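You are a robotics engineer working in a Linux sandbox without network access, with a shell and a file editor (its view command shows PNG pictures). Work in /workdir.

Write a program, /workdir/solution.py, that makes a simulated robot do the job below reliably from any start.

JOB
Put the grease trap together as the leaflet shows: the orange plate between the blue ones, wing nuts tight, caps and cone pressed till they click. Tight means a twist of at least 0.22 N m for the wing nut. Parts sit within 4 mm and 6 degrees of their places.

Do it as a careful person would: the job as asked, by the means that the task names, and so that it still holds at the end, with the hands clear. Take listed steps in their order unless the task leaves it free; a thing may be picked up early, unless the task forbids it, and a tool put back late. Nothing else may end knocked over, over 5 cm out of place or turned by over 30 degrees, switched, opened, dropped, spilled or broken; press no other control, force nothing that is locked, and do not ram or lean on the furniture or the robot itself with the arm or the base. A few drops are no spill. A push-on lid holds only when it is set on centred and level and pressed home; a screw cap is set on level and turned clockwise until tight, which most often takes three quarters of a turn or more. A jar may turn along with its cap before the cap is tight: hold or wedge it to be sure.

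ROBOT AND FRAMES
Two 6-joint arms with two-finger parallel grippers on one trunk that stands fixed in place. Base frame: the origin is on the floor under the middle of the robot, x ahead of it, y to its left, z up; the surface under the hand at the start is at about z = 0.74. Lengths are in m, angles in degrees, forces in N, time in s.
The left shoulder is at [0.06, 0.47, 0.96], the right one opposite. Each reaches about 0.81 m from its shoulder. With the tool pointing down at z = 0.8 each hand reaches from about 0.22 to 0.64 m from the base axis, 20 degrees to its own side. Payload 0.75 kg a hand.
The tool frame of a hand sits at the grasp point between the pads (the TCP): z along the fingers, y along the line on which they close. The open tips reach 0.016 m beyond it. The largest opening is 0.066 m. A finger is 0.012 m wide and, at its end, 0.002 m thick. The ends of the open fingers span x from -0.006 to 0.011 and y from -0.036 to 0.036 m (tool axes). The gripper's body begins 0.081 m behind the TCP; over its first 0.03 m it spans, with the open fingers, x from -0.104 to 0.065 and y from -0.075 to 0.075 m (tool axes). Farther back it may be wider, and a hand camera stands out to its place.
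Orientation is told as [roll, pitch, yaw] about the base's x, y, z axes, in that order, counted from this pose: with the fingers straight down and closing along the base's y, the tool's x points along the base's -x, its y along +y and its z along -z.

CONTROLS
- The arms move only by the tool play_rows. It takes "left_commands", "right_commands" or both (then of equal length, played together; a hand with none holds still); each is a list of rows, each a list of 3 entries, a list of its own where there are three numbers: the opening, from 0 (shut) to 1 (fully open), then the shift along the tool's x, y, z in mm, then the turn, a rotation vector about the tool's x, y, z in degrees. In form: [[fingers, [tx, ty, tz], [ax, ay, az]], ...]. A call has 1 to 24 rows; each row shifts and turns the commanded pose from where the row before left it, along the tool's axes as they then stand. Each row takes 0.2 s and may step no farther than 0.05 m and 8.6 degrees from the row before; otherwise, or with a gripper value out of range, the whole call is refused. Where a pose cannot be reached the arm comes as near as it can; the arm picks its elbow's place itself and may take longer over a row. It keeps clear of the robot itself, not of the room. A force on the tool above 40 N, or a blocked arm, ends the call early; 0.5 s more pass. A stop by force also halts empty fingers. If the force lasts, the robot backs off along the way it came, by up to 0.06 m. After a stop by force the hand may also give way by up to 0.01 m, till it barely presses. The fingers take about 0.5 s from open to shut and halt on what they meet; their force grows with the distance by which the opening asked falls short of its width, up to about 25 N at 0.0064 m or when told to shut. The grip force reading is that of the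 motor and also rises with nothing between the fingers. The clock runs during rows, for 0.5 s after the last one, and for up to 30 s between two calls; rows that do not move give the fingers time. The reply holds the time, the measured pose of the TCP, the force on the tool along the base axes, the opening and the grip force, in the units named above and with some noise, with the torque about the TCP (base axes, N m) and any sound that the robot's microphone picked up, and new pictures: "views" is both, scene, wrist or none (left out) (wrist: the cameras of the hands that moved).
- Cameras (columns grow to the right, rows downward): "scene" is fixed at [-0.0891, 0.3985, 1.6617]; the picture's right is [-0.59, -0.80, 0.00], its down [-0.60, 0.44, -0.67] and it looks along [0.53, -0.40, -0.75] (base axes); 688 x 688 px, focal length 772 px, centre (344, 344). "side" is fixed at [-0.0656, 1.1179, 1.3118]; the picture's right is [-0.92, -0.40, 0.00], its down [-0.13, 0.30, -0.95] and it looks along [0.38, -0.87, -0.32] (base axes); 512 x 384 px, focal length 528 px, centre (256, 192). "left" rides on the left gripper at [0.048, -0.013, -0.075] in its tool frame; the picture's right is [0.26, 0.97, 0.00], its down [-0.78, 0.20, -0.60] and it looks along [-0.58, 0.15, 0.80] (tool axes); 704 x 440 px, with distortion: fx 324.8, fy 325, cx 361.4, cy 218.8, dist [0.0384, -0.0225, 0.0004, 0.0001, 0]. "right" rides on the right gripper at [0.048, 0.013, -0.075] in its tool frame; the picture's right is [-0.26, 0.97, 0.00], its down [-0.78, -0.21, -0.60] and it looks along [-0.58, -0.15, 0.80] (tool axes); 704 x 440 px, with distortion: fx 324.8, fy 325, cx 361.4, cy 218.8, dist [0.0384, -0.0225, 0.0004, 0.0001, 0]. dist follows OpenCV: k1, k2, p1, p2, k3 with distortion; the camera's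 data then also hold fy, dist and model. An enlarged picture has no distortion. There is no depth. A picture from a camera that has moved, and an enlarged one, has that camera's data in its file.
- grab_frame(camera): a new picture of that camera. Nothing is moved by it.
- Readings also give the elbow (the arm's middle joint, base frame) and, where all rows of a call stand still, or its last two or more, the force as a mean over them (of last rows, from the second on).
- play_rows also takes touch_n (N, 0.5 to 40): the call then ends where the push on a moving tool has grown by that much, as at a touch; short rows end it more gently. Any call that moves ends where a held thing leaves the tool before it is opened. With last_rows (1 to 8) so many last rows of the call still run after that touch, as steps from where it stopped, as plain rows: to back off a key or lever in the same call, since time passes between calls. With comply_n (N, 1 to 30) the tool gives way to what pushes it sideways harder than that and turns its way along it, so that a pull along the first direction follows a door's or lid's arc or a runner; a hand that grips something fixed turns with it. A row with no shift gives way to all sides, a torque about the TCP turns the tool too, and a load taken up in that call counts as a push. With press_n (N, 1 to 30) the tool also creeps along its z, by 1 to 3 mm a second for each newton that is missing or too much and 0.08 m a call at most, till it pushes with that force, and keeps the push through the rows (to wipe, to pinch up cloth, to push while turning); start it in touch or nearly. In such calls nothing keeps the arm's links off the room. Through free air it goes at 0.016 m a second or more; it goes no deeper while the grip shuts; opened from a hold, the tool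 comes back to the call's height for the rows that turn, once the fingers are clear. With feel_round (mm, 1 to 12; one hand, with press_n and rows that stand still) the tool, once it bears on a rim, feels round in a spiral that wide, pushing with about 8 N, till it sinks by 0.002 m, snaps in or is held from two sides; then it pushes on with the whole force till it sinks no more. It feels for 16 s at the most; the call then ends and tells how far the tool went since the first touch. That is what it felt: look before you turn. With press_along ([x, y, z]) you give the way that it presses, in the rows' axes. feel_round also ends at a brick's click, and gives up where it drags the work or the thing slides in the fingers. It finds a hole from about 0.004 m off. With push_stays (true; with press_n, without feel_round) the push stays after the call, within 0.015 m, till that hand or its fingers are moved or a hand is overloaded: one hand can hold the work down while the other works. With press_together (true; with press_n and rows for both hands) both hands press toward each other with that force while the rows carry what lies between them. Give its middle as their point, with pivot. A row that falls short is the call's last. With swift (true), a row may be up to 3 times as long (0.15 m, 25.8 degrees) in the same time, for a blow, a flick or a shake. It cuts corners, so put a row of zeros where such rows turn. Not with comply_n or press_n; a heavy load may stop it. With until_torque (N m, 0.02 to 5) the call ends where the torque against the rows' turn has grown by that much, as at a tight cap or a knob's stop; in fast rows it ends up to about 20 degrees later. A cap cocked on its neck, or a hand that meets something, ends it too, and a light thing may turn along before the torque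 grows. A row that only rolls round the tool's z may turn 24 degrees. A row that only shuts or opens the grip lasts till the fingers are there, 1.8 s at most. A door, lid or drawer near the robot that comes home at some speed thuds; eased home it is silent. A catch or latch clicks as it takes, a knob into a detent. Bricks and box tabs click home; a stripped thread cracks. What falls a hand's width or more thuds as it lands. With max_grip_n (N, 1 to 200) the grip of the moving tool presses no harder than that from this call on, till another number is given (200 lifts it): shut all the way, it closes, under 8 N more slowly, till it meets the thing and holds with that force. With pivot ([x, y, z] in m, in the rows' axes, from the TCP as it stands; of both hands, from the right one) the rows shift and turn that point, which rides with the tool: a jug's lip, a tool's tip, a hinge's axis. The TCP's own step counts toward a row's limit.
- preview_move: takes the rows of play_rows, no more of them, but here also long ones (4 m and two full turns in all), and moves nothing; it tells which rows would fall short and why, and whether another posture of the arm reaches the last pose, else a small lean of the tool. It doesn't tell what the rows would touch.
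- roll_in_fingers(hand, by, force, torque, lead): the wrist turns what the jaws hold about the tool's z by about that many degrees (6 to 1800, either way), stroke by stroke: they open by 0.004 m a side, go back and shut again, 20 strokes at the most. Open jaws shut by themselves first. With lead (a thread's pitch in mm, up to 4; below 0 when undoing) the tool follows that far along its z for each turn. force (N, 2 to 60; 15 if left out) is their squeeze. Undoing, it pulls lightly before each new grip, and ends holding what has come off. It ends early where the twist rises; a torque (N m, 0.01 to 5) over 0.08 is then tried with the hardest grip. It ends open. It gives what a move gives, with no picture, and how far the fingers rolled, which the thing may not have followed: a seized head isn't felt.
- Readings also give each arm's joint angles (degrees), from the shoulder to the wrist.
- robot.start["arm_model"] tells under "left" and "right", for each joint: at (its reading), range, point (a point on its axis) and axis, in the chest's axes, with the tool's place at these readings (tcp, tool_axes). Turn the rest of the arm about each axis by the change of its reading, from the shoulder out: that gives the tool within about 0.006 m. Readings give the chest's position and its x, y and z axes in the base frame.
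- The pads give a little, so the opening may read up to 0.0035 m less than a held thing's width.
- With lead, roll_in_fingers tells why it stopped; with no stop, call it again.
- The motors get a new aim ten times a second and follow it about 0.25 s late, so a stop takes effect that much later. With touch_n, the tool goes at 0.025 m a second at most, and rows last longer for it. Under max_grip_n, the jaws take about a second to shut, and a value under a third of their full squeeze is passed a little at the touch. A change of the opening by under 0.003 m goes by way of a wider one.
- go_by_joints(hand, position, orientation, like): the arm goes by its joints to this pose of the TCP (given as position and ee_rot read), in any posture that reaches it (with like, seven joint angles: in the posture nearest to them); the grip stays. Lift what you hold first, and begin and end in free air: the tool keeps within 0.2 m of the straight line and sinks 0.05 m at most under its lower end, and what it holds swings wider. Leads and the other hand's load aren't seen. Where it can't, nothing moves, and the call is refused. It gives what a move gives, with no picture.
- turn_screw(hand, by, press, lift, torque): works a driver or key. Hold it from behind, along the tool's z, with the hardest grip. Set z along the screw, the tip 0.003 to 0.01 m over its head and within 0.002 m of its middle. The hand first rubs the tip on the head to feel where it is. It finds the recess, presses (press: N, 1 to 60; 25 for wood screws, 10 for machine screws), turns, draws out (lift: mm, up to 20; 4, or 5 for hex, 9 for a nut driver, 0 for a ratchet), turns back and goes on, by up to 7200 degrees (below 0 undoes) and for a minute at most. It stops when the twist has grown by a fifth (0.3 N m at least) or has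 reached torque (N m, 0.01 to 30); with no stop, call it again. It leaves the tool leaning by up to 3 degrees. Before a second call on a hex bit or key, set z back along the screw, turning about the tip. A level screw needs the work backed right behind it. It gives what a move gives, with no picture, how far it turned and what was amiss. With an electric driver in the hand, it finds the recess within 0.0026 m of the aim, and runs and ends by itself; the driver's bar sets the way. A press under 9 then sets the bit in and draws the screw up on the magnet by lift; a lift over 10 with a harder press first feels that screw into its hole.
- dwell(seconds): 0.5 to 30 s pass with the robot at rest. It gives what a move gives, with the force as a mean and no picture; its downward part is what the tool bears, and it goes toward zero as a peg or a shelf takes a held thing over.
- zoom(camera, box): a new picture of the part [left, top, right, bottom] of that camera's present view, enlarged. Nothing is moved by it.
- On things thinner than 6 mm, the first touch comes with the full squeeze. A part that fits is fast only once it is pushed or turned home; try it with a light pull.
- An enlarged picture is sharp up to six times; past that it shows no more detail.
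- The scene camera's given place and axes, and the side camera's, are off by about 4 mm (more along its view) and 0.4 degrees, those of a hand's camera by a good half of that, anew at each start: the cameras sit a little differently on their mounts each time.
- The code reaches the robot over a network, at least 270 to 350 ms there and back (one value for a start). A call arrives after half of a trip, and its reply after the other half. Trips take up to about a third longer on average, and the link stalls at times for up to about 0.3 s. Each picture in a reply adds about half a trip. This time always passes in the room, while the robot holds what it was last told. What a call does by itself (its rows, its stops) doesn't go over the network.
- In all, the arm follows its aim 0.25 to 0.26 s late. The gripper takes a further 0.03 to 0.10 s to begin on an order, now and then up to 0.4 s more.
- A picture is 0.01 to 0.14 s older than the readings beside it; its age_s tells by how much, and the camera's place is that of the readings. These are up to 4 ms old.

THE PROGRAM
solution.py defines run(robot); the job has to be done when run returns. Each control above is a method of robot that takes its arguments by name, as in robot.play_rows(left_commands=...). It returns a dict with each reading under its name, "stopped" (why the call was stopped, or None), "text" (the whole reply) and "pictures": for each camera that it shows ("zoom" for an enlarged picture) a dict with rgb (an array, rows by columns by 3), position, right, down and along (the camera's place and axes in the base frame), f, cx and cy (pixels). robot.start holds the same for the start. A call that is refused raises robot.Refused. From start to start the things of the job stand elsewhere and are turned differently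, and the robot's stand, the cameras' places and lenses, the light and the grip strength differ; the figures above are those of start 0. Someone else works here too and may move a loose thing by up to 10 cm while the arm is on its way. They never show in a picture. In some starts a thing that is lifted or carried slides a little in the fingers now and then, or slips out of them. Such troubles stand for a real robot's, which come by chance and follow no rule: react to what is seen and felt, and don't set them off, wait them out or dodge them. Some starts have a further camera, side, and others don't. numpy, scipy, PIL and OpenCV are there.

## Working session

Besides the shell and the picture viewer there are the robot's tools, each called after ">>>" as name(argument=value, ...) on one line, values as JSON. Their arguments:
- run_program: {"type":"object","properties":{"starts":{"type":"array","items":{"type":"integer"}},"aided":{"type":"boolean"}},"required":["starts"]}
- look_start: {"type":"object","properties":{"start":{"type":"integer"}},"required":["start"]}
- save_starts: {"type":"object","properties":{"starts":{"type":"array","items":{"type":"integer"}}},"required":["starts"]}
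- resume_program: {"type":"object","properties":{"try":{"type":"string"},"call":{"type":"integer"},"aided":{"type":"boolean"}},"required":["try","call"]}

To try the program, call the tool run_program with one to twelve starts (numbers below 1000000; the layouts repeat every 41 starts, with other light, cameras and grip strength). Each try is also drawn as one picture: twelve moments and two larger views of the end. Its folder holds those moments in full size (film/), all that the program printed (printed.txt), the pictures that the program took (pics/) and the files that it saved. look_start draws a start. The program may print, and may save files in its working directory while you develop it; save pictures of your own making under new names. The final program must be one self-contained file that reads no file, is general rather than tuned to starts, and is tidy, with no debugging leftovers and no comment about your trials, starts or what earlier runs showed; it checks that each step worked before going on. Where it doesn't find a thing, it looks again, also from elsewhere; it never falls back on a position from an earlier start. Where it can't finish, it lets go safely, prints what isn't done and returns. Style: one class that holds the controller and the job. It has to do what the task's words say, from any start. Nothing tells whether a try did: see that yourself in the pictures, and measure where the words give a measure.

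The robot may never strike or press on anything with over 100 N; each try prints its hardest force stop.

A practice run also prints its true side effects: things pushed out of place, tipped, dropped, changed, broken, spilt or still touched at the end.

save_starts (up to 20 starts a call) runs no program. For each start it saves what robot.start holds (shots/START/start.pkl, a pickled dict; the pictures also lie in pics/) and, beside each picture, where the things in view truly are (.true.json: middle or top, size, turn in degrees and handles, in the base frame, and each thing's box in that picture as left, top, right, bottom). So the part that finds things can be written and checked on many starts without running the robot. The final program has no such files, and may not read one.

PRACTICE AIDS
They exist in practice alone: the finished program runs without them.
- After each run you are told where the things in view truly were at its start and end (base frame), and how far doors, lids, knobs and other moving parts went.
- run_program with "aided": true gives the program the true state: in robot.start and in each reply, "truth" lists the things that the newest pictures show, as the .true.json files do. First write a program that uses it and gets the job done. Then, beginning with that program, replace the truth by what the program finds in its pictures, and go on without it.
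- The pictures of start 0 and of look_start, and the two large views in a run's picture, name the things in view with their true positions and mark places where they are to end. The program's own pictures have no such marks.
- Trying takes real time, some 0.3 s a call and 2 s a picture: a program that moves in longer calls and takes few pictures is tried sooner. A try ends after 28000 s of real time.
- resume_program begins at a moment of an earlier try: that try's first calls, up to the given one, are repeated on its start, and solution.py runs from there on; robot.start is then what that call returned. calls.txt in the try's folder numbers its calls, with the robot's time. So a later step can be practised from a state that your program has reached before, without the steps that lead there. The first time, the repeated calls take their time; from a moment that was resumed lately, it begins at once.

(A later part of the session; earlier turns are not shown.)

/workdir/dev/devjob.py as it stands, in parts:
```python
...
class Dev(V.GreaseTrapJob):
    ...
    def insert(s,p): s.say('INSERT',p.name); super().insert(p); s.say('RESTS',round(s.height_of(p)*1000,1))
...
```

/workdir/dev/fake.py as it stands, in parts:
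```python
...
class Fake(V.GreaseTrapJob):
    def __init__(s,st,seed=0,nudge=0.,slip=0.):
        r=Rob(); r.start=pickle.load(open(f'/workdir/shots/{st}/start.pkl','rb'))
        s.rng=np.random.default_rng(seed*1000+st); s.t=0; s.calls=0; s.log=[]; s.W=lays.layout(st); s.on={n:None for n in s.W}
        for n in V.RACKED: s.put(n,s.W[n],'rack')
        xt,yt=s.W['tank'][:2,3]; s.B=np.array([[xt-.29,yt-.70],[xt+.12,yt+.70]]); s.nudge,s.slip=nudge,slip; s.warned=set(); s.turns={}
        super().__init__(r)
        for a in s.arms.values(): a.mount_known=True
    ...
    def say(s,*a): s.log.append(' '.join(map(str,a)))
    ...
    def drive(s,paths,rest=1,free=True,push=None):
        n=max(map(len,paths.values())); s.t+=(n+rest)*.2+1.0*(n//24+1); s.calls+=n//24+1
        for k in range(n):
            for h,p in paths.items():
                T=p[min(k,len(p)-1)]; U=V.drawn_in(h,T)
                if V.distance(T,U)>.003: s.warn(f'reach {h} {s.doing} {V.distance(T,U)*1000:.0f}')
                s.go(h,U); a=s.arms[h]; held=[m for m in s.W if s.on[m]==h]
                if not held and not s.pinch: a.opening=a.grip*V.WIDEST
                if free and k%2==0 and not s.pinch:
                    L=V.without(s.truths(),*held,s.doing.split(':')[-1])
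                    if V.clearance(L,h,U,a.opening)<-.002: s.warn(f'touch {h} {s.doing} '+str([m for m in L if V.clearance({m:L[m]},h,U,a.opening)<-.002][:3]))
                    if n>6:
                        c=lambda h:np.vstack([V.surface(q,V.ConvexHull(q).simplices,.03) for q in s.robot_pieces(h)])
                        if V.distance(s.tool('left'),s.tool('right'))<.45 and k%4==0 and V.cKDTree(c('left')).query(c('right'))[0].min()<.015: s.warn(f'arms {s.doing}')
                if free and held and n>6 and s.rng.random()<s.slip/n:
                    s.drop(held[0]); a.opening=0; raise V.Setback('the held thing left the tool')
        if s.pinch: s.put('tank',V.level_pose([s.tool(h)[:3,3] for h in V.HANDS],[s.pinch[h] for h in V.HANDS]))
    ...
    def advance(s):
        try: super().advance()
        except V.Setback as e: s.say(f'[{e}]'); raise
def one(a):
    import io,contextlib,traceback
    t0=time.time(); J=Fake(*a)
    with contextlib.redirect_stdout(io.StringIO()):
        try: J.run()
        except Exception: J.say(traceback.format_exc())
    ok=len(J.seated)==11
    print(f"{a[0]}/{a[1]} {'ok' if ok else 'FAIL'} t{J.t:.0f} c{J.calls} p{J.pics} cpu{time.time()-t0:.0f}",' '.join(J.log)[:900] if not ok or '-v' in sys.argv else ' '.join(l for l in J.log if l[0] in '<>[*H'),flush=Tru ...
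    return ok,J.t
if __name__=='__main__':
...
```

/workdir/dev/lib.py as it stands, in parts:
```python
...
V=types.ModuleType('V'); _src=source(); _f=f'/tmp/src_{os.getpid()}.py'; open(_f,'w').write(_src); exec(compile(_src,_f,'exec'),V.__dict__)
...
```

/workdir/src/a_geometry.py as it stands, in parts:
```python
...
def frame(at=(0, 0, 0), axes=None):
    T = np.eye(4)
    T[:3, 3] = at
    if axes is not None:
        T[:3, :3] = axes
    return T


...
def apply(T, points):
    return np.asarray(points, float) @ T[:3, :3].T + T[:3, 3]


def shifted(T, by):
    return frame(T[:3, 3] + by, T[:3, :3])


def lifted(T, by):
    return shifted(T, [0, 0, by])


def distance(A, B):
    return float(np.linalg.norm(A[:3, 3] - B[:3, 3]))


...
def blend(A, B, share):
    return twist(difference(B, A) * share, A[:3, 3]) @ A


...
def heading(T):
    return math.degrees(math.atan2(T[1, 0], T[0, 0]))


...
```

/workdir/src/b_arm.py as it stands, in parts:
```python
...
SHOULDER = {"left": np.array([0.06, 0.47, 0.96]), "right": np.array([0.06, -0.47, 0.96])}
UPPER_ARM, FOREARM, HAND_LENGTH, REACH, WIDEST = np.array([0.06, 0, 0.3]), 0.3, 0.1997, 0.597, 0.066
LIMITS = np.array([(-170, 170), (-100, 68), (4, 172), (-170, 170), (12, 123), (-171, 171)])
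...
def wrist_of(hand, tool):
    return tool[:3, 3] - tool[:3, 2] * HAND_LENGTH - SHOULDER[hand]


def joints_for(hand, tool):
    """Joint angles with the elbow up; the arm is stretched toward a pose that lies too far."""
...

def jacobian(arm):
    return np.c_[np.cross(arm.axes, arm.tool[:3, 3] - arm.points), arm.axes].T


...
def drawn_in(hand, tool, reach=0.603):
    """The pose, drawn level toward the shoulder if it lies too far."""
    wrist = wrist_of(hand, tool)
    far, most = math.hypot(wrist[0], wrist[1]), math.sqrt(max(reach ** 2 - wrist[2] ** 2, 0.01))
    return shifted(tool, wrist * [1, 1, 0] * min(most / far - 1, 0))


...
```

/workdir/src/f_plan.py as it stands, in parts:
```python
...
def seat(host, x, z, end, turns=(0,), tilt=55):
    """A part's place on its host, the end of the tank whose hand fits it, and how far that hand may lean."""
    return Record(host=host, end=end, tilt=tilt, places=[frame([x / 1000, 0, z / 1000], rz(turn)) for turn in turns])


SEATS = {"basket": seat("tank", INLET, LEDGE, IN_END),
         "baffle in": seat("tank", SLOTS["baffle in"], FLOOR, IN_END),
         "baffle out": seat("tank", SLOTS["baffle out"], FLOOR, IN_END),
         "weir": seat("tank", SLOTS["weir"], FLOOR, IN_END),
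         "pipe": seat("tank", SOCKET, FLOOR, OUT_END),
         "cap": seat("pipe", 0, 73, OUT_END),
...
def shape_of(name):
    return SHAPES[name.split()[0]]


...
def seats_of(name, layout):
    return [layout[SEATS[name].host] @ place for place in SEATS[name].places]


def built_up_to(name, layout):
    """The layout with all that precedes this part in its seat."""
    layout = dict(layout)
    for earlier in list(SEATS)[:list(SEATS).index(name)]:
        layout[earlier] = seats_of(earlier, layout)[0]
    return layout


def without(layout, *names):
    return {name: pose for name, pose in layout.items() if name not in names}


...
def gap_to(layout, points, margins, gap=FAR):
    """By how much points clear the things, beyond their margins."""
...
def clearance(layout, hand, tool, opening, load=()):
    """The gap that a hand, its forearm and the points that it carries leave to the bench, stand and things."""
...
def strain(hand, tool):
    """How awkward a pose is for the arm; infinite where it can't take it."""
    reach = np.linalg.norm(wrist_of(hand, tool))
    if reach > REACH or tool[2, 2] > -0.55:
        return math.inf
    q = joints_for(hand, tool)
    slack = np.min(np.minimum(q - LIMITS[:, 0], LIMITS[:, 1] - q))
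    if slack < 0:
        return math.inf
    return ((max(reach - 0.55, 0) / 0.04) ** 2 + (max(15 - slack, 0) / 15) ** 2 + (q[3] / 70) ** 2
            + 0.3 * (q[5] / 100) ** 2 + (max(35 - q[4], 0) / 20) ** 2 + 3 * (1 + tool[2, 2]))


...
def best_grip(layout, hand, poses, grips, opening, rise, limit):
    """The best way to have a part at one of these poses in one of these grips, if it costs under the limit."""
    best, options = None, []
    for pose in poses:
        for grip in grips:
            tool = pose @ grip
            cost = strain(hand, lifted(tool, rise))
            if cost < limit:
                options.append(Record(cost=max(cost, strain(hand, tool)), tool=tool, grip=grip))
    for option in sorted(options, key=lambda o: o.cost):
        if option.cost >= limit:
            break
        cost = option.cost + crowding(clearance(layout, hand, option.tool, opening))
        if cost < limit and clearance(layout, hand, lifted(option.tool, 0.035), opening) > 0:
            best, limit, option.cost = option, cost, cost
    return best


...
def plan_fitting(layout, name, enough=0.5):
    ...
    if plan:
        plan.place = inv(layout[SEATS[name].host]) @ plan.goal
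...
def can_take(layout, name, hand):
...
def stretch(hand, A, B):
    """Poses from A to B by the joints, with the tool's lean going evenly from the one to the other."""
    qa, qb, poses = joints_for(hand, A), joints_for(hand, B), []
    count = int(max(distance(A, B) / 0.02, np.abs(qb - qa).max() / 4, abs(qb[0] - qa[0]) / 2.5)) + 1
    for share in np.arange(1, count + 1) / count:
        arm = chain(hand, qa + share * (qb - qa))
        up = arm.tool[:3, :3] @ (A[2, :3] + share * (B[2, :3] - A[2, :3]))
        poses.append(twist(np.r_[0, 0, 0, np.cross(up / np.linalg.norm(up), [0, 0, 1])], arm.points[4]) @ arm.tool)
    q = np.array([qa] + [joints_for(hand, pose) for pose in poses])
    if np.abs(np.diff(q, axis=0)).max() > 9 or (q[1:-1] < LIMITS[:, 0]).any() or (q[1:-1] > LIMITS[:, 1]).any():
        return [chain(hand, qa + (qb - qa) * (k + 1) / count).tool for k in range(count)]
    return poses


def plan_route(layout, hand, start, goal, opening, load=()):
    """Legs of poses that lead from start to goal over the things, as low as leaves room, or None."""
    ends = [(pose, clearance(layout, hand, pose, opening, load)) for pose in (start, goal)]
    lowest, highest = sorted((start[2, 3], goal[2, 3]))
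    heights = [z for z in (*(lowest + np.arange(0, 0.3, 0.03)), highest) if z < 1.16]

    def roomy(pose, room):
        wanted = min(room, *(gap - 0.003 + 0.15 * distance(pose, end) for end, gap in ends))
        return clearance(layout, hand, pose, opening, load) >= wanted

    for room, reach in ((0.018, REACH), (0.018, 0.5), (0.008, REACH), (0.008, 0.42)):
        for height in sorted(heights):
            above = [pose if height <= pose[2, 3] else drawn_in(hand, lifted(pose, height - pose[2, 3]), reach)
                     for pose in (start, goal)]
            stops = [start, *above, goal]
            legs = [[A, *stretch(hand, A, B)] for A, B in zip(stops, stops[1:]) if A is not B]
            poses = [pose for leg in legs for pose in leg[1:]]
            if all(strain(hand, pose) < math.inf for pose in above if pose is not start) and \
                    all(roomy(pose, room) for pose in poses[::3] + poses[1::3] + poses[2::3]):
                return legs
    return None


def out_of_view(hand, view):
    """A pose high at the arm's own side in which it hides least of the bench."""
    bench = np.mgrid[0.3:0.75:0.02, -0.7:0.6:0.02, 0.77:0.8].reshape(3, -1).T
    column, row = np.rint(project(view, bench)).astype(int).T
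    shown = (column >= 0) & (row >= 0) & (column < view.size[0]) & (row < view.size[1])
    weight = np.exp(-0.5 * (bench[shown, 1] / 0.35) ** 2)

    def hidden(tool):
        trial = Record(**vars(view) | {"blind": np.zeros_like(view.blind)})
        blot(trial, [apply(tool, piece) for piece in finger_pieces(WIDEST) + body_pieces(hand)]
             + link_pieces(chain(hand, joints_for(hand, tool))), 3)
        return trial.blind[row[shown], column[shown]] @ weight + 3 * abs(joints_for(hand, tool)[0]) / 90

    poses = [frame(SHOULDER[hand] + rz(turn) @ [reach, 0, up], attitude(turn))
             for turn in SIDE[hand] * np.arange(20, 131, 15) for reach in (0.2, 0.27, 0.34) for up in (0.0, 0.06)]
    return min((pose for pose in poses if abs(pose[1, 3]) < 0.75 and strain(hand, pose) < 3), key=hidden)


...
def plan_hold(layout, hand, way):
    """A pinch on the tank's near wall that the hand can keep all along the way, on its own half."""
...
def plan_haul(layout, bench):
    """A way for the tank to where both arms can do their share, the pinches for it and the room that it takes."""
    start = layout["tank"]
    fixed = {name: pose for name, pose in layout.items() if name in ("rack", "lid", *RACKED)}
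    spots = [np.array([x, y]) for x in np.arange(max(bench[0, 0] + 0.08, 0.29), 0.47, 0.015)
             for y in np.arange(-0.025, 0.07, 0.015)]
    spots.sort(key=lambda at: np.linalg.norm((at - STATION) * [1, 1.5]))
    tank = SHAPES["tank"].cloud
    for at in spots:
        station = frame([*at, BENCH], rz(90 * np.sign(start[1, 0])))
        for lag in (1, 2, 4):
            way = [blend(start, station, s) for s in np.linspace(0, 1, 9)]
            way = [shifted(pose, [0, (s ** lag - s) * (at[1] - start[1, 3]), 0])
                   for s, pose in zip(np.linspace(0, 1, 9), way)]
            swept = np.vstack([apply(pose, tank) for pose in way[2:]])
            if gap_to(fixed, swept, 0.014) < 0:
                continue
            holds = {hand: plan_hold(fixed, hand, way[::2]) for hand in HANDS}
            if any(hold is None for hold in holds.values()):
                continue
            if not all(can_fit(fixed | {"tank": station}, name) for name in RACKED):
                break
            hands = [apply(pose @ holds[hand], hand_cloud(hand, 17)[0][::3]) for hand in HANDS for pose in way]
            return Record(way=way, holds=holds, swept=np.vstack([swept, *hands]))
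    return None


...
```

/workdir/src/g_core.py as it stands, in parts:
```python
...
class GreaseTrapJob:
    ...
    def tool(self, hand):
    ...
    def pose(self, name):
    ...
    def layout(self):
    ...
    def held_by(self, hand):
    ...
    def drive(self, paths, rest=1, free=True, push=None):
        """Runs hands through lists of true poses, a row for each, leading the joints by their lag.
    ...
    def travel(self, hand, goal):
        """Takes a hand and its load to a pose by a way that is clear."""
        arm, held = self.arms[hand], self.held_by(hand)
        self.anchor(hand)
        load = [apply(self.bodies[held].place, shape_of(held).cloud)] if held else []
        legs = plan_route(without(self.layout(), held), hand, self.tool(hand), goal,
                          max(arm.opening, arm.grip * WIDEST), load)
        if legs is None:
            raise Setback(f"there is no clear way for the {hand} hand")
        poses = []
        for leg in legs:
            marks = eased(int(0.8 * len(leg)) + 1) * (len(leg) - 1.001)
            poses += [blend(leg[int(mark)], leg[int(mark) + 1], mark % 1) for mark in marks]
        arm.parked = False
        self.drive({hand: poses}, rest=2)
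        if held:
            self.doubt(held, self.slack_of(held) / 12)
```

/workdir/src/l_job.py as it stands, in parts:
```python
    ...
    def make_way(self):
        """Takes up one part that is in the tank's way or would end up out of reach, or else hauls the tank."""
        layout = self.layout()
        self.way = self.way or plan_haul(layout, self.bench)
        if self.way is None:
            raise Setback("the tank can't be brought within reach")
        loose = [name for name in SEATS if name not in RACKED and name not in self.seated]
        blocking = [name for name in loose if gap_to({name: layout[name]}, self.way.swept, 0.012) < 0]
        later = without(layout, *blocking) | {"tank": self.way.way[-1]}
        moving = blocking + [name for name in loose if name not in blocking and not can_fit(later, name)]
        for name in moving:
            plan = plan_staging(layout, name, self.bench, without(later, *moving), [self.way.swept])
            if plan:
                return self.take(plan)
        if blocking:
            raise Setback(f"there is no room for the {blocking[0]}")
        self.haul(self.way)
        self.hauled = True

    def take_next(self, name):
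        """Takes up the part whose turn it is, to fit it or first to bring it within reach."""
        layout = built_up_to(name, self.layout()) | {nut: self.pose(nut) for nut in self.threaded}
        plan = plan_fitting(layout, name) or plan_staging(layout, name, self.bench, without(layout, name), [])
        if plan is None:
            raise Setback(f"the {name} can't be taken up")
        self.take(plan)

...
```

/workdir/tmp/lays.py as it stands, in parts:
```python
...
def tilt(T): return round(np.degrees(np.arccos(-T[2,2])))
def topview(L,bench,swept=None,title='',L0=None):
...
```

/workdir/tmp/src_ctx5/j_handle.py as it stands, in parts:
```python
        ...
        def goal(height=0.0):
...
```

```bash
cd /workdir; python - <<'EOF'
s=open('dev/fake.py').read()
s=s.replace("""        except V.Setback as e: s.say(f'[{e}]'); raise
""","""        except V.Setback as e:
            s.say(f'[{e}]')
            if 'left the tool' not in str(e) and 'not where' not in str(e):
                s.bad+=1
                if s.bad==1: pickle.dump({k:v for k,v in s.__dict__.items() if k not in('robot','lenses')},open(f'/workdir/tmp/fk/{s.tag}.pkl','wb'))
                if s.bad>2: raise RuntimeError('stop')
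            raise
    bad=0
    def travel(s,h,goal): s.last=(h,s.tool(h),goal); super().travel(h,goal)
""").replace("s.warned=set();","s.warned=set(); s.tag=f'{st}_{seed}';").replace("except Exception: J.say","except RuntimeError: pass\n        except Exception: J.say")
s=s.replace("[m for m in L if V.clearance({m:L[m]},h,U,a.opening)<-.002][:3]))","[m for m in L if V.clearance({m:L[m]},h,U,a.opening)<-.002][:3])+f' op{a.opening*1000:.0f}')")
open('dev/fake.py','w').write(s)
EOF
mkdir -p tmp/fk; OMP_NUM_THREADS=1 timeout 550 python dev/fake.py 0 0 0 0 4 12 14 18 22 27 28 29 39 | grep -o "^[0-9]*/0 [A-Za-z]*\|<<[^>]*>>" | tr '\n' ' '
cat > tmp/d2.py <<'EOF'
import sys; sys.path.insert(0,'/workdir/dev')
from fake import *
def load(tag):
    J=Fake.__new__(Fake); J.__dict__.update(pickle.load(open(f'/workdir/tmp/fk/{tag}.pkl','rb'))); return J
if __name__=='__main__':
  for tag in sys.argv[1:]:
    J=load(tag); h,A,B=J.last; held=J.held_by(h); L=V.without(J.layout(),held); a=J.arms[h]
    ld=[V.apply(J.bodies[held].place,V.shape_of(held).cloud)] if held else []
    op=max(a.opening,a.grip*V.WIDEST)
    print(tag,J.log[-2:],held,op)
    for P in (A,B): print('   ',P[:3,3].round(3),'tilt',lays.tilt(P),'q',V.joints_for(h,P).round(),'reach %.3f'%np.linalg.norm(V.wrist_of(h,P)),'gap %.1f'%(1000*V.clearance(L,h,P,op,ld)),[(round(V.strain(h,V.drawn_in(h,V.lifted(P,z),V.REACH)),1),round(1000*V.clearance(L,h,V.drawn_in(h,V.lifted(P,z),V.REACH),op,ld))) for z in (.01,.03,.06,.09,.12,.15)])
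EOF
echo; OMP_NUM_THREADS=1 python tmp/d2.py $(ls tmp/fk | sed 's/.pkl//') | sed 's/np.float64//g'
```

```text
0/0 FAIL 12/0 FAIL 4/0 FAIL <<touch right put:cap ['tank'] op49>> 14/0 FAIL <<touch right put:cap ['tank'] op49>> <<touch right take:nut out ['lid', 'tank'] op33>> <<touch right take:nut out ['lid'] op19>> 18/0 FAIL 22/0 FAIL <<touch right put:cap ['tank'] op49>> 27/0 FAIL 29/0 FAIL 28/0 FAIL 39/0 FAIL 
0_0 ['basket:l0', '[there is no clear way for the left hand]'] basket 0.0124
    [0.34 0.25 0.84] tilt 0 q [-38.  13. 118.  -0.  48. -42.] reach 0.360 gap 25.3 [((0.1), 16), ((0.1), -1), ((0.1), -1), ((0.1), 0), ((0.1), 22), ((0.1), 30)]
    [0.39 0.11 0.94] tilt 0 q [-48.  28.  73.   0.  79.  42.] reach 0.519 gap 11.6 [((0.1), 19), ((0.1), 30), ((0.1), 30), ((0.1), 30), ((0.3), 30), ((1.0), 30)]
12_0 ['basket:l10', '[there is no clear way for the left hand]'] basket 0.0124
    [0.41 0.24 0.84] tilt 10 q [-28.  23. 103. -12.  54. -83.] reach 0.421 gap 21.0 [((0.3), 16), ((0.3), 3), ((0.3), 5), ((0.3), 3), ((0.3), 30), ((0.3), 30)]
    [0.39 0.11 0.94] tilt 10 q [-50.  35.  62.   6.  91.  39.] reach 0.547 gap 11.5 [((0.1), 19), ((0.1), 30), ((0.3), 30), ((0.7), 30), ((1.8), 30), ((2.2), 30)]
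14_0 ['vent:r35', '[there is no clear way for the right hand]'] None 0.066
    [0.38 0.11 0.97] tilt 35 q [  64.   44.   48.  -13.   56. -156.] reach 0.575 gap 30.0 [((1.8), 30), ((2.1), 30), ((2.7), 30), ((2.8), 30), ((2.8), 30), (inf, 30)]
    [ 0.28 -0.16  0.81] tilt 35 q [ 41.  17. 132.  78.  26.  61.] reach 0.299 gap 10.6 [((2.0), 10), ((1.7), 3), ((1.5), -2), ((1.3), 18), ((1.2), 30), ((1.2), 30)]
18_0 ['vent:r10', '[there is no clear way for the right hand]'] vent 0.0362
    [ 0.28 -0.18  0.8 ] tilt 10 q [ 58.  19. 122. -15.  35.  74.] reach 0.343 gap 4.1 [((0.3), 2), ((0.2), 10), ((0.2), 17), ((0.2), 27), ((0.2), 30), ((0.2), 30)]
    [ 0.38 -0.08  0.91] tilt 10 q [51. 27. 81. -1. 62.  7.] reach 0.496 gap 14.6 [((0.0), 22), ((0.0), 30), ((0.0), 30), ((0.0), 30), ((0.0), 30), ((0.1), 30)]
22_0 ['vent:r42', '[there is no clear way for the right hand]'] None 0.066
    [0.38 0.11 0.97] tilt 35 q [61. 44. 47. -1. 55.  1.] reach 0.577 gap 30.0 [((1.1), 30), ((1.4), 30), ((1.9), 30), ((1.9), 30), (inf, 30), ((1.9), 30)]
    [ 0.31 -0.16  0.81] tilt 42 q [  32.   24.  123.   67.   45. -131.] reach 0.342 gap 1.1 [((2.1), 0), ((2.0), -3), ((1.9), -1), ((1.8), 18), ((1.7), 30), ((1.6), 30)]
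27_0 ['cone:r35', '[there is no clear way for the right hand]'] None 0.066
    [ 0.39 -0.13  0.94] tilt 0 q [46. 25. 79.  0. 76.  8.] reach 0.502 gap 30.0 [((0.0), 30), ((0.0), 30), ((0.0), 30), ((0.0), 30), ((0.0), 30), ((0.3), 30)]
    [ 0.31 -0.17  0.85] tilt 35 q [  34.   14.  124.   53.   42. -111.] reach 0.337 gap 7.6 [((1.4), 6), ((1.3), 6), ((1.2), 30), ((1.2), 30), ((1.1), 30), ((1.0), 30)]
28_0 ['vent:r35', '[there is no clear way for the right hand]'] None 0.066
    [0.38 0.11 0.97] tilt 35 q [61. 43. 47. -0. 54.  0.] reach 0.576 gap 30.0 [((1.1), 30), ((1.4), 30), ((1.9), 30), ((1.9), 30), ((1.9), 30), (inf, 30)]
    [ 0.31 -0.17  0.81] tilt 35 q [ 34.  22. 122.  58.  41.  59.] reach 0.343 gap 4.1 [((1.3), 2), ((1.2), -1), ((1.2), -2), ((1.1), 18), ((1.1), 30), ((1.1), 30)]
29_0 ['cap:r0', '[there is no clear way for the right hand]'] cap 0.040799999999999996
    [ 0.36 -0.26  0.79] tilt 0 q [ 35.  21. 117.  -0.  42.   6.] reach 0.367 gap 27.8 [((0.0), 30), ((0.0), 30), ((0.0), 30), ((0.0), 30), ((0.0), 30), ((0.0), 30)]
    [ 0.38 -0.08  0.89] tilt 0 q [ 50.  34.  72.   0.  74. 172.] reach 0.524 gap 18.2 [(inf, 26), (inf, 30), (inf, 30), (inf, 30), (inf, 30), (inf, 30)]
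39_0 ['cap:r0', '[there is no clear way for the right hand]'] cap 0.040799999999999996
    [ 0.51 -0.26  0.79] tilt 0 q [25. 40. 81. -0. 58. -4.] reach 0.496 gap 30.0 [((0.0), 30), ((0.0), 30), ((0.0), 30), ((0.0), 30), ((0.0), 30), ((0.0), 30)]
    [ 0.38 -0.08  0.89] tilt 0 q [  50.   34.   73.   -0.   73. -175.] reach 0.521 gap 17.3 [(inf, 25), (inf, 30), (inf, 30), (inf, 30), (inf, 30), (inf, 30)]
4_0 ['vent:r35', '[there is no clear way for the right hand]'] None 0.066
    [0.38 0.11 0.97] tilt 35 q [  64.   44.   47.  -13.   57. -157.] reach 0.577 gap 30.0 [((1.9), 30), ((2.2), 30), ((2.8), 30), ((2.8), 30), ((2.8), 30), ((2.9), 30)]
    [ 0.34 -0.18  0.81] tilt 35 q [ 30.  23. 121.  58.  39.  62.] reach 0.351 gap 11.7 [((1.3), 21), ((1.3), 16), ((1.2), 9), ((1.1), 8), ((1.1), 30), ((1.1), 30)]/workdir/dev/fake.py:117: RuntimeWarning: Mean of empty slice.
  r=np.array(Pool(2).map(one,[(st,seed,nudge,slip) for st in sts],1)); print('ok',r[:,0].sum(),'of',len(r),'mean time',r[r[:,0]>0,1].mean())
numpy/_core/_methods.py:144: RuntimeWarning: invalid value encountered in scalar divide
  ret = ret.dtype.type(ret / rcount)
```

```bash
cd /workdir; python - <<'EOF'
def sub(f,a,b):
    s=open(f).read(); assert s.count(a)==1,(f,a,s.count(a)); open(f,'w').write(s.replace(a,b))
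F='src/f_plan.py'
sub('src/l_job.py','''built_up_to(name, self.layout()) | {nut: self.pose(nut) for nut in self.threaded}''','built_up_to(name, self.layout())')
sub(F,'''    """The layout with all that precedes this part in its seat."""
    layout = dict(layout)
    for earlier in list(SEATS)[:list(SEATS).index(name)]:
        layout[earlier] = seats_of(earlier, layout)[0]
''','''    """The layout with all that precedes this part exactly in its seat; what is there already keeps its heading."""
    layout = dict(layout)
    for earlier in list(SEATS)[:list(SEATS).index(name)]:
        place = seats_of(earlier, layout)[0]
        offset = inv(place) @ layout.get(earlier, place)
        layout[earlier] = place @ frame(axes=rz(heading(offset))) if distance(offset, UPRIGHT) < 0.01 else place
''')
sub(F,'''        if cost < limit and clearance(layout, hand, lifted(option.tool, 0.035), opening) > 0:
''','''        if cost < limit and all(clearance(layout, hand, drawn_in(hand, lifted(option.tool, up)), opening) > 0
                                for up in (0.036, 0.018, 0.055, 0.075)):
''')
sub(F,'''    q = joints_for(hand, tool)
    slack = np.min(np.minimum(q - LIMITS[:, 0], LIMITS[:, 1] - q))
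    if slack < 0:
''','''    q = joints_for(hand, tool)
    slack = travel_left(q)
    if slack < 0:
''')
sub(F,'''or (q[1:-1] < LIMITS[:, 0]).any() or (q[1:-1] > LIMITS[:, 1]).any():''','''or min(map(travel_left, q[1:-1]), default=0) < -2:''')
sub('src/b_arm.py','''def jacobian(arm):''','''def travel_left(q):
    """How far (degrees) the joint that is nearest to its limit may still go."""
    return np.min(np.minimum(q - LIMITS[:, 0], LIMITS[:, 1] - q))


def jacobian(arm):''')
s=open(F).read(); a=s.index('def plan_route'); b=s.index('def out_of_view')
s=s[:a]+'''def ascent(hand, pose, gap_at):
    """Poses that rise from this one as far as the arm can, edging away from what comes near."""
    poses = [pose]
    while poses[-1][2, 3] < 1.14:
        steps = [drawn_in(hand, shifted(poses[-1], [x, y, 0.015]), REACH) for x in (0, -0.006, 0.006) for y in (0, -0.006, 0.006)]
        step = steps[0] if gap_at(steps[0]) > min(gap_at(poses[-1]) + 0.002, 0.018) else max(steps, key=gap_at)
        if travel_left(joints_for(hand, step)) < -3:
            break
        poses.append(step)
    return poses


def plan_route(layout, hand, start, goal, opening, load=()):
    """Legs of poses that lead from start to goal over the things, as low as leaves room, or None."""
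    def gap_at(pose):
        return clearance(layout, hand, pose, opening, load)

    def roomy(pose, room):
        return gap_at(pose) >= min(room, *(gap - 0.003 + 0.15 * distance(pose, end) for end, gap in ends))

    ends = [(pose, gap_at(pose)) for pose in (start, goal)]
    ascents = [ascent(hand, pose, gap_at) for pose in (start, goal)]
    for room, reach in ((0.018, 1), (0.018, 0.5), (0.008, 1), (0.008, 0.42), (0, 1)):
        for height in np.arange(min(start[2, 3], goal[2, 3]), 1.16, 0.03):
            up, down = ([poses[0]] + [pose for pose in poses[1:] if pose[2, 3] < height + 0.005] for poses in ascents)
            stops = [up[-1], drawn_in(hand, up[-1], reach), drawn_in(hand, down[-1], reach), down[-1]]
            legs = [up, *[[A, *stretch(hand, A, B)] for A, B in zip(stops, stops[1:]) if not np.allclose(A, B)], down[::-1]]
            poses = [pose for leg in legs for pose in leg[1:]]
            if all(travel_left(joints_for(hand, pose)) > -5 for pose in stops[1:3]) and \\
                    all(roomy(pose, room) for pose in poses[::3] + poses[1::3] + poses[2::3]):
                return [leg for leg in legs if len(leg) > 1]
    return None


'''+s[b:]
open(F,'w').write(s)
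sub(F,'''            return Record(way=way, holds=holds, swept=np.vstack([swept, *hands]))''','''            shade = apply(station, tank * [1, 1, 0] + [0, 0, 0.015])
            return Record(way=way, holds=holds, swept=np.vstack([swept, shade, *hands]))''')
sub('src/l_job.py','self.way.swept, 0.012)','self.way.swept, 0.016)')
sub('src/g_core.py','''        arm.parked = False
        self.drive({hand: poses}, rest=2)''','''        arm.parked = False
        self.drive({hand: poses or [goal]}, rest=2)''')
EOF
cat > tmp/d3.py <<'EOF'
from lays import *
L=layout(26); xt,yt=L['tank'][:2,3]; B=np.array([[xt-.29,yt-.70],[xt+.12,yt+.70]]); print(L['tank'][:3,3],L['rack'][:3,3],V.heading(L['rack']))
fixed={n:p for n,p in L.items() if n in('rack','lid',*V.RACKED)}
for x in (.39,.42,.45):
  S=V.frame([x,.02,.74],V.rz(-90))
  print(x,[ (lambda p:p and (round(p.cost,1),tilt(p.goal@p.grip)))(V.plan_fitting(V.built_up_to(n,fixed|{'tank':S}),n)) for n in V.RACKED],[V.can_take(fixed,n,'left') for n in V.RACKED])
  way=[V.blend(L['tank'],S,s) for s in np.linspace(0,1,9)]
  print({h:V.plan_hold(fixed,h,way[::2]) is not None for h in V.HANDS},V.gap_to(fixed,np.vstack([V.apply(p,V.SHAPES['tank'].cloud) for p in way[2:]]),.014))
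cv2.imwrite('/workdir/tmp/m.png',topview(L,B))
for st in range(41):
    L=layout(st); print(st,L['tank'][:2,3],L['rack'][:2,3].round(2),round(V.heading(L['rack'])),round(np.linalg.norm(L['rack'][:2,3]-V.SHOULDER['left'][:2]),2),end=' | ')
EOF
cd tmp; OMP_NUM_THREADS=1 python d3.py
```

```text
[ 0.58 -0.15  0.74] [0.55 0.15 0.74] -84.0
0.39 [(np.float64(3.5), 28), (np.float64(2.2), 28), (np.float64(0.8), 20)] [True, True, True]
{'left': True, 'right': True} -0.013777566045387494
0.42 [(np.float64(3.4), 28), (np.float64(2.9), 35), (np.float64(1.1), 20)] [True, True, True]
{'left': True, 'right': True} -0.01378971214925486
0.45 [(np.float64(4.0), 20), None, (np.float64(1.8), 20)] [True, True, True]
{'left': True, 'right': True} -0.013896457940890602
0 [ 0.54 -0.05] [0.6  0.26] -77 0.57 | 1 [ 0.54 -0.05] [0.66 0.24] -90 0.64 | 2 [ 0.58 -0.05] [0.71 0.26] -124 0.68 | 3 [ 0.54 -0.05] [0.63 0.3 ] -127 0.6 | 4 [ 0.54 -0.05] [0.64 0.28] -61 0.61 | 5 [ 0.54 -0.05] [0.55 0.3 ] -52 0.51 | 6 [ 0.64 -0.05] [0.63 0.27] -109 0.6 | 7 [ 0.54 -0.15] [0.65 0.16] -113 0.67 | 8 [ 0.64 -0.1 ] [0.59 0.22] -96 0.58 | 9 [0.58 0.  ] [0.61 0.31] -106 0.57 | 10 [0.58 0.  ] [0.73 0.3 ] -129 0.69 | 11 [ 0.54 -0.05] [0.61 0.3 ] -61 0.58 | 12 [ 0.58 -0.1 ] [0.66 0.22] -70 0.65 | 13 [ 0.48 -0.15] [0.57 0.15] -123 0.6 | 14 [ 0.54 -0.05] [0.57 0.31] -106 0.54 | 15 [ 0.54 -0.05] [0.64 0.24] -109 0.63 | 16 [ 0.58 -0.1 ] [0.58 0.26] -63 0.56 | 17 [ 0.58 -0.05] [0.71 0.29] -85 0.67 | 18 [ 0.48 -0.05] [0.46 0.28] -93 0.44 | 19 [ 0.64 -0.1 ] [0.59 0.21] -63 0.59 | 20 [0.58 0.  ] [0.59 0.37] -109 0.54 | 21 [0.58 0.  ] [0.62 0.36] -82 0.57 | 22 [0.54 0.  ] [0.57 0.34] -79 0.53 | 23 [0.54 0.05] [0.62 0.36] -104 0.57 | 24 [ 0.58 -0.1 ] [0.56 0.22] -94 0.56 | 25 [0.54 0.05] [0.61 0.37] -124 0.55 | 26 [ 0.58 -0.15] [0.55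 0.16] -84 0.58 | 27 [ 0.54 -0.05] [0.68 0.29] -80 0.65 | 28 [ 0.54 -0.05] [0.61 0.23] -80 0.61 | 29 [0.58 0.  ] [0.64 0.34] -100 0.59 | 30 [ 0.54 -0.05] [0.64 0.26] -96 0.61 | 31 [ 0.54 -0.05] [0.61 0.29] -60 0.58 | 32 [ 0.58 -0.05] [0.66 0.24] -69 0.65 | 33 [ 0.58 -0.05] [0.65 0.22] -91 0.64 | 34 [ 0.58 -0.1 ] [0.66 0.24] -118 0.64 | 35 [ 0.64 -0.05] [0.72 0.25] -105 0.69 | 36 [0.58 0.05] [0.68 0.39] -75 0.62 | 37 [ 0.58 -0.1 ] [0.66 0.24] -93 0.64 | 38 [ 0.58 -0.1 ] [0.65 0.17] -93 0.66 | 39 [0.54 0.  ] [0.6  0.36] -64 0.55 | 40 [0.58 0.05] [0.72 0.35] -121 0.67 | 
```

```bash
cd /workdir; sed -i 's/for y in np.arange(-0.025, 0.07, 0.015)\]/for y in np.arange(-0.085, 0.09, 0.015)]/' src/f_plan.py; rm tmp/fk/*; OMP_NUM_THREADS=1 timeout 570 python dev/fake.py 0 0 0 26 0 4 12 14 18 22 27 28 29 39 23 -v | sed -e 's/baffle /b/g; s/nut /n/g; s/basket/bk/g' | cut -c1-330
```

```text
0/0 ok t1321 c587 p105 cpu51 >bk:l0 >pipe:r28 >cap:r20 >nin:l0 >nout:r10 >cone:r0 HAUL[0.39 0.02]@310 bk:l0 bin:l20 bout:l28 weir:l20 pipe:r0 cap:r0 lid:r20 nin:l0 nout:r0 cone:r35 vent:r10
26/0 FAIL t46 c4 p0 cpu52 [the tank can't be brought within reach] [the tank can't be brought within reach] [the tank can't be brought within reach]
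12/0 ok t1335 c582 p101 cpu37 >bk:l0 >pipe:r0 >cap:r10 >nin:l35 >cone:r0 HAUL[0.39 0.02]@293 bk:l0 bin:l49 bout:l42 weir:l28 pipe:r0 cap:r0 lid:r20 nin:l0 nout:r0 cone:r35 vent:r0
4/0 ok t1413 c631 p113 cpu47 >bk:l0 >pipe:r28 >cap:r20 >nin:l0 >nout:r0 >cone:r0 >vent:r0 HAUL[0.39 0.02]@344 bk:l0 bin:l35 bout:l28 weir:l20 pipe:r0 cap:r0 lid:r20 nin:l0 >nout:r10 nout:r0 cone:r35 vent:r35
14/0 ok t1351 c607 p109 cpu45 >bk:l0 >pipe:r10 >cap:r28 >nin:l10 >cone:r0 >vent:r0 >nout:r0 HAUL[0.39 0.02]@338 bk:l0 bin:l10 bout:l28 weir:l20 pipe:r0 cap:r0 lid:r20 nin:l0 nout:r0 cone:r35 vent:r42
18/0 ok t1305 c569 p101 cpu36 >bk:l0 >cap:r28 >nin:l20 >cone:r0 >pipe:l0 HAUL[0.38 0.02]@283 bk:l0 bin:l10 bout:l28 weir:l20 pipe:r0 cap:r0 lid:r20 nin:l0 nout:r0 cone:r35 vent:r20
22/0 ok t1221 c545 p97 cpu38 >cap:r10 >nin:l0 >nout:r0 >cone:r0 HAUL[0.39 0.02]@222 bk:l0 bin:l10 bout:l28 weir:l20 pipe:r0 cap:r0 lid:r20 nin:l0 nout:r0 cone:r35 vent:r35
27/0 ok t1343 c607 p109 cpu44 >bk:l0 >cap:r20 >nin:l10 >nout:r0 >cone:r0 >pipe:l0 >pipe:r0 HAUL[0.39 0.02]@342 bk:l0 bin:l35 bout:l35 weir:l20 pipe:r0 cap:r0 lid:r20 nin:l0 nout:r0 cone:r35 vent:r0
29/0 ok t1318 c592 p105 cpu30 >bk:l0 >cap:r20 >nin:l10 >nout:r0 >cone:r0 >pipe:l42 HAUL[0.39 0.02]@306 bk:l0 bin:l20 bout:l28 weir:l20 pipe:r0 cap:r0 lid:r20 nin:l0 nout:r0 cone:r35 vent:r0
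28/0 ok t1305 c588 p105 cpu41 >bk:l0 >pipe:r10 >cap:r20 >nin:l20 >nout:r0 >cone:r0 HAUL[0.39 0.02]@294 bk:l0 bin:l28 bout:l28 weir:l20 pipe:r0 cap:r0 lid:r10 nin:l0 nout:r0 cone:r35 vent:r35
39/0 ok t1296 c571 p101 cpu32 >cap:r0 >nin:l0 >nout:r0 >cone:r0 >vent:r0 HAUL[0.39 0.02]@263 bk:l0 bin:l10 bout:l28 weir:l20 pipe:r0 cap:r0 lid:r10 nin:l0 nout:r0 cone:r35 vent:r35
23/0 ok t1350 c605 p109 cpu36 >pipe:r35 >cap:r10 >nin:l10 >nout:r0 >cone:r0 >vent:r0 HAUL[0.39 0.02]@297 bk:l0 bin:l10 bout:l28 weir:l20 pipe:r0 cap:r0 lid:r20 >nin:l20 nin:l0 nout:r0 cone:r35 vent:r28
ok 11.0 of 12 mean time 1323.3909090909092
```

```bash
cd /workdir; cat > tmp/d3.py <<'EOF'
from lays import *
L=layout(26); xt,yt=L['tank'][:2,3]; B=np.array([[xt-.29,yt-.70],[xt+.12,yt+.70]]); print(L['tank'][:3,3],L['rack'][:3,3],V.heading(L['rack']))
fixed={n:p for n,p in L.items() if n in('rack','lid',*V.RACKED)}
for x in (.375,.39,.42):
 for y in (.02,-.01,-.04,-.07):
  S=V.frame([x,y,.74],V.rz(-90))
  way=[V.blend(L['tank'],S,s) for s in np.linspace(0,1,9)]
  way=[V.shifted(p,[0,(s**4-s)*(y-yt),0]) for s,p in zip(np.linspace(0,1,9),way)]
  print(x,y,[ (lambda p:p and (float(round(p.cost,1)),tilt(p.goal@p.grip)))(V.plan_fitting(V.built_up_to(n,fixed|{'tank':S}),n)) for n in V.RACKED],
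     {h:V.plan_hold(fixed,h,way[::2]) is not None for h in V.HANDS},[round(1000*V.gap_to({k:fixed[k]},np.vstack([V.apply(p,V.SHAPES['tank'].cloud) for p in way[2:]]),.0)) for k in('rack','lid')])
cv2.imwrite('/workdir/tmp/m.png',topview(L,B))
EOF
cd tmp; OMP_NUM_THREADS=1 python d3.py
```

```text
[ 0.58 -0.15  0.74] [0.55 0.15 0.74] -84.0
0.375 0.02 [(3.5, 28), (1.9, 28), (0.7, 10)] {'left': True, 'right': True} [8, 30]
0.375 -0.01 [(3.5, 28), (3.6, 35), (1.3, 20)] {'left': True, 'right': True} [11, 30]
0.375 -0.04 [(3.4, 28), None, (2.4, 28)] {'left': True, 'right': True} [25, 30]
0.375 -0.07 [(3.7, 28), None, (4.3, 42)] {'left': True, 'right': True} [30, 30]
0.39 0.02 [(3.5, 28), (2.2, 28), (0.8, 20)] {'left': True, 'right': True} [0, 30]
0.39 -0.01 [(3.4, 28), (6.0, 42), (1.5, 28)] {'left': True, 'right': True} [6, 30]
0.39 -0.04 [(3.4, 28), None, (2.7, 35)] {'left': True, 'right': True} [18, 30]
0.39 -0.07 [(3.9, 28), None, (5.3, 49)] {'left': True, 'right': True} [22, 30]
0.42 0.02 [(3.4, 28), (2.9, 35), (1.1, 20)] {'left': True, 'right': True} [0, 30]
0.42 -0.01 [(3.4, 28), None, (2.0, 28)] {'left': True, 'right': True} [0, 30]
0.42 -0.04 [(3.5, 28), None, (3.5, 35)] {'left': True, 'right': True} [1, 30]
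0.42 -0.07 [(4.2, 35), None, (6.0, 49)] {'left': True, 'right': True} [4, 30]
```

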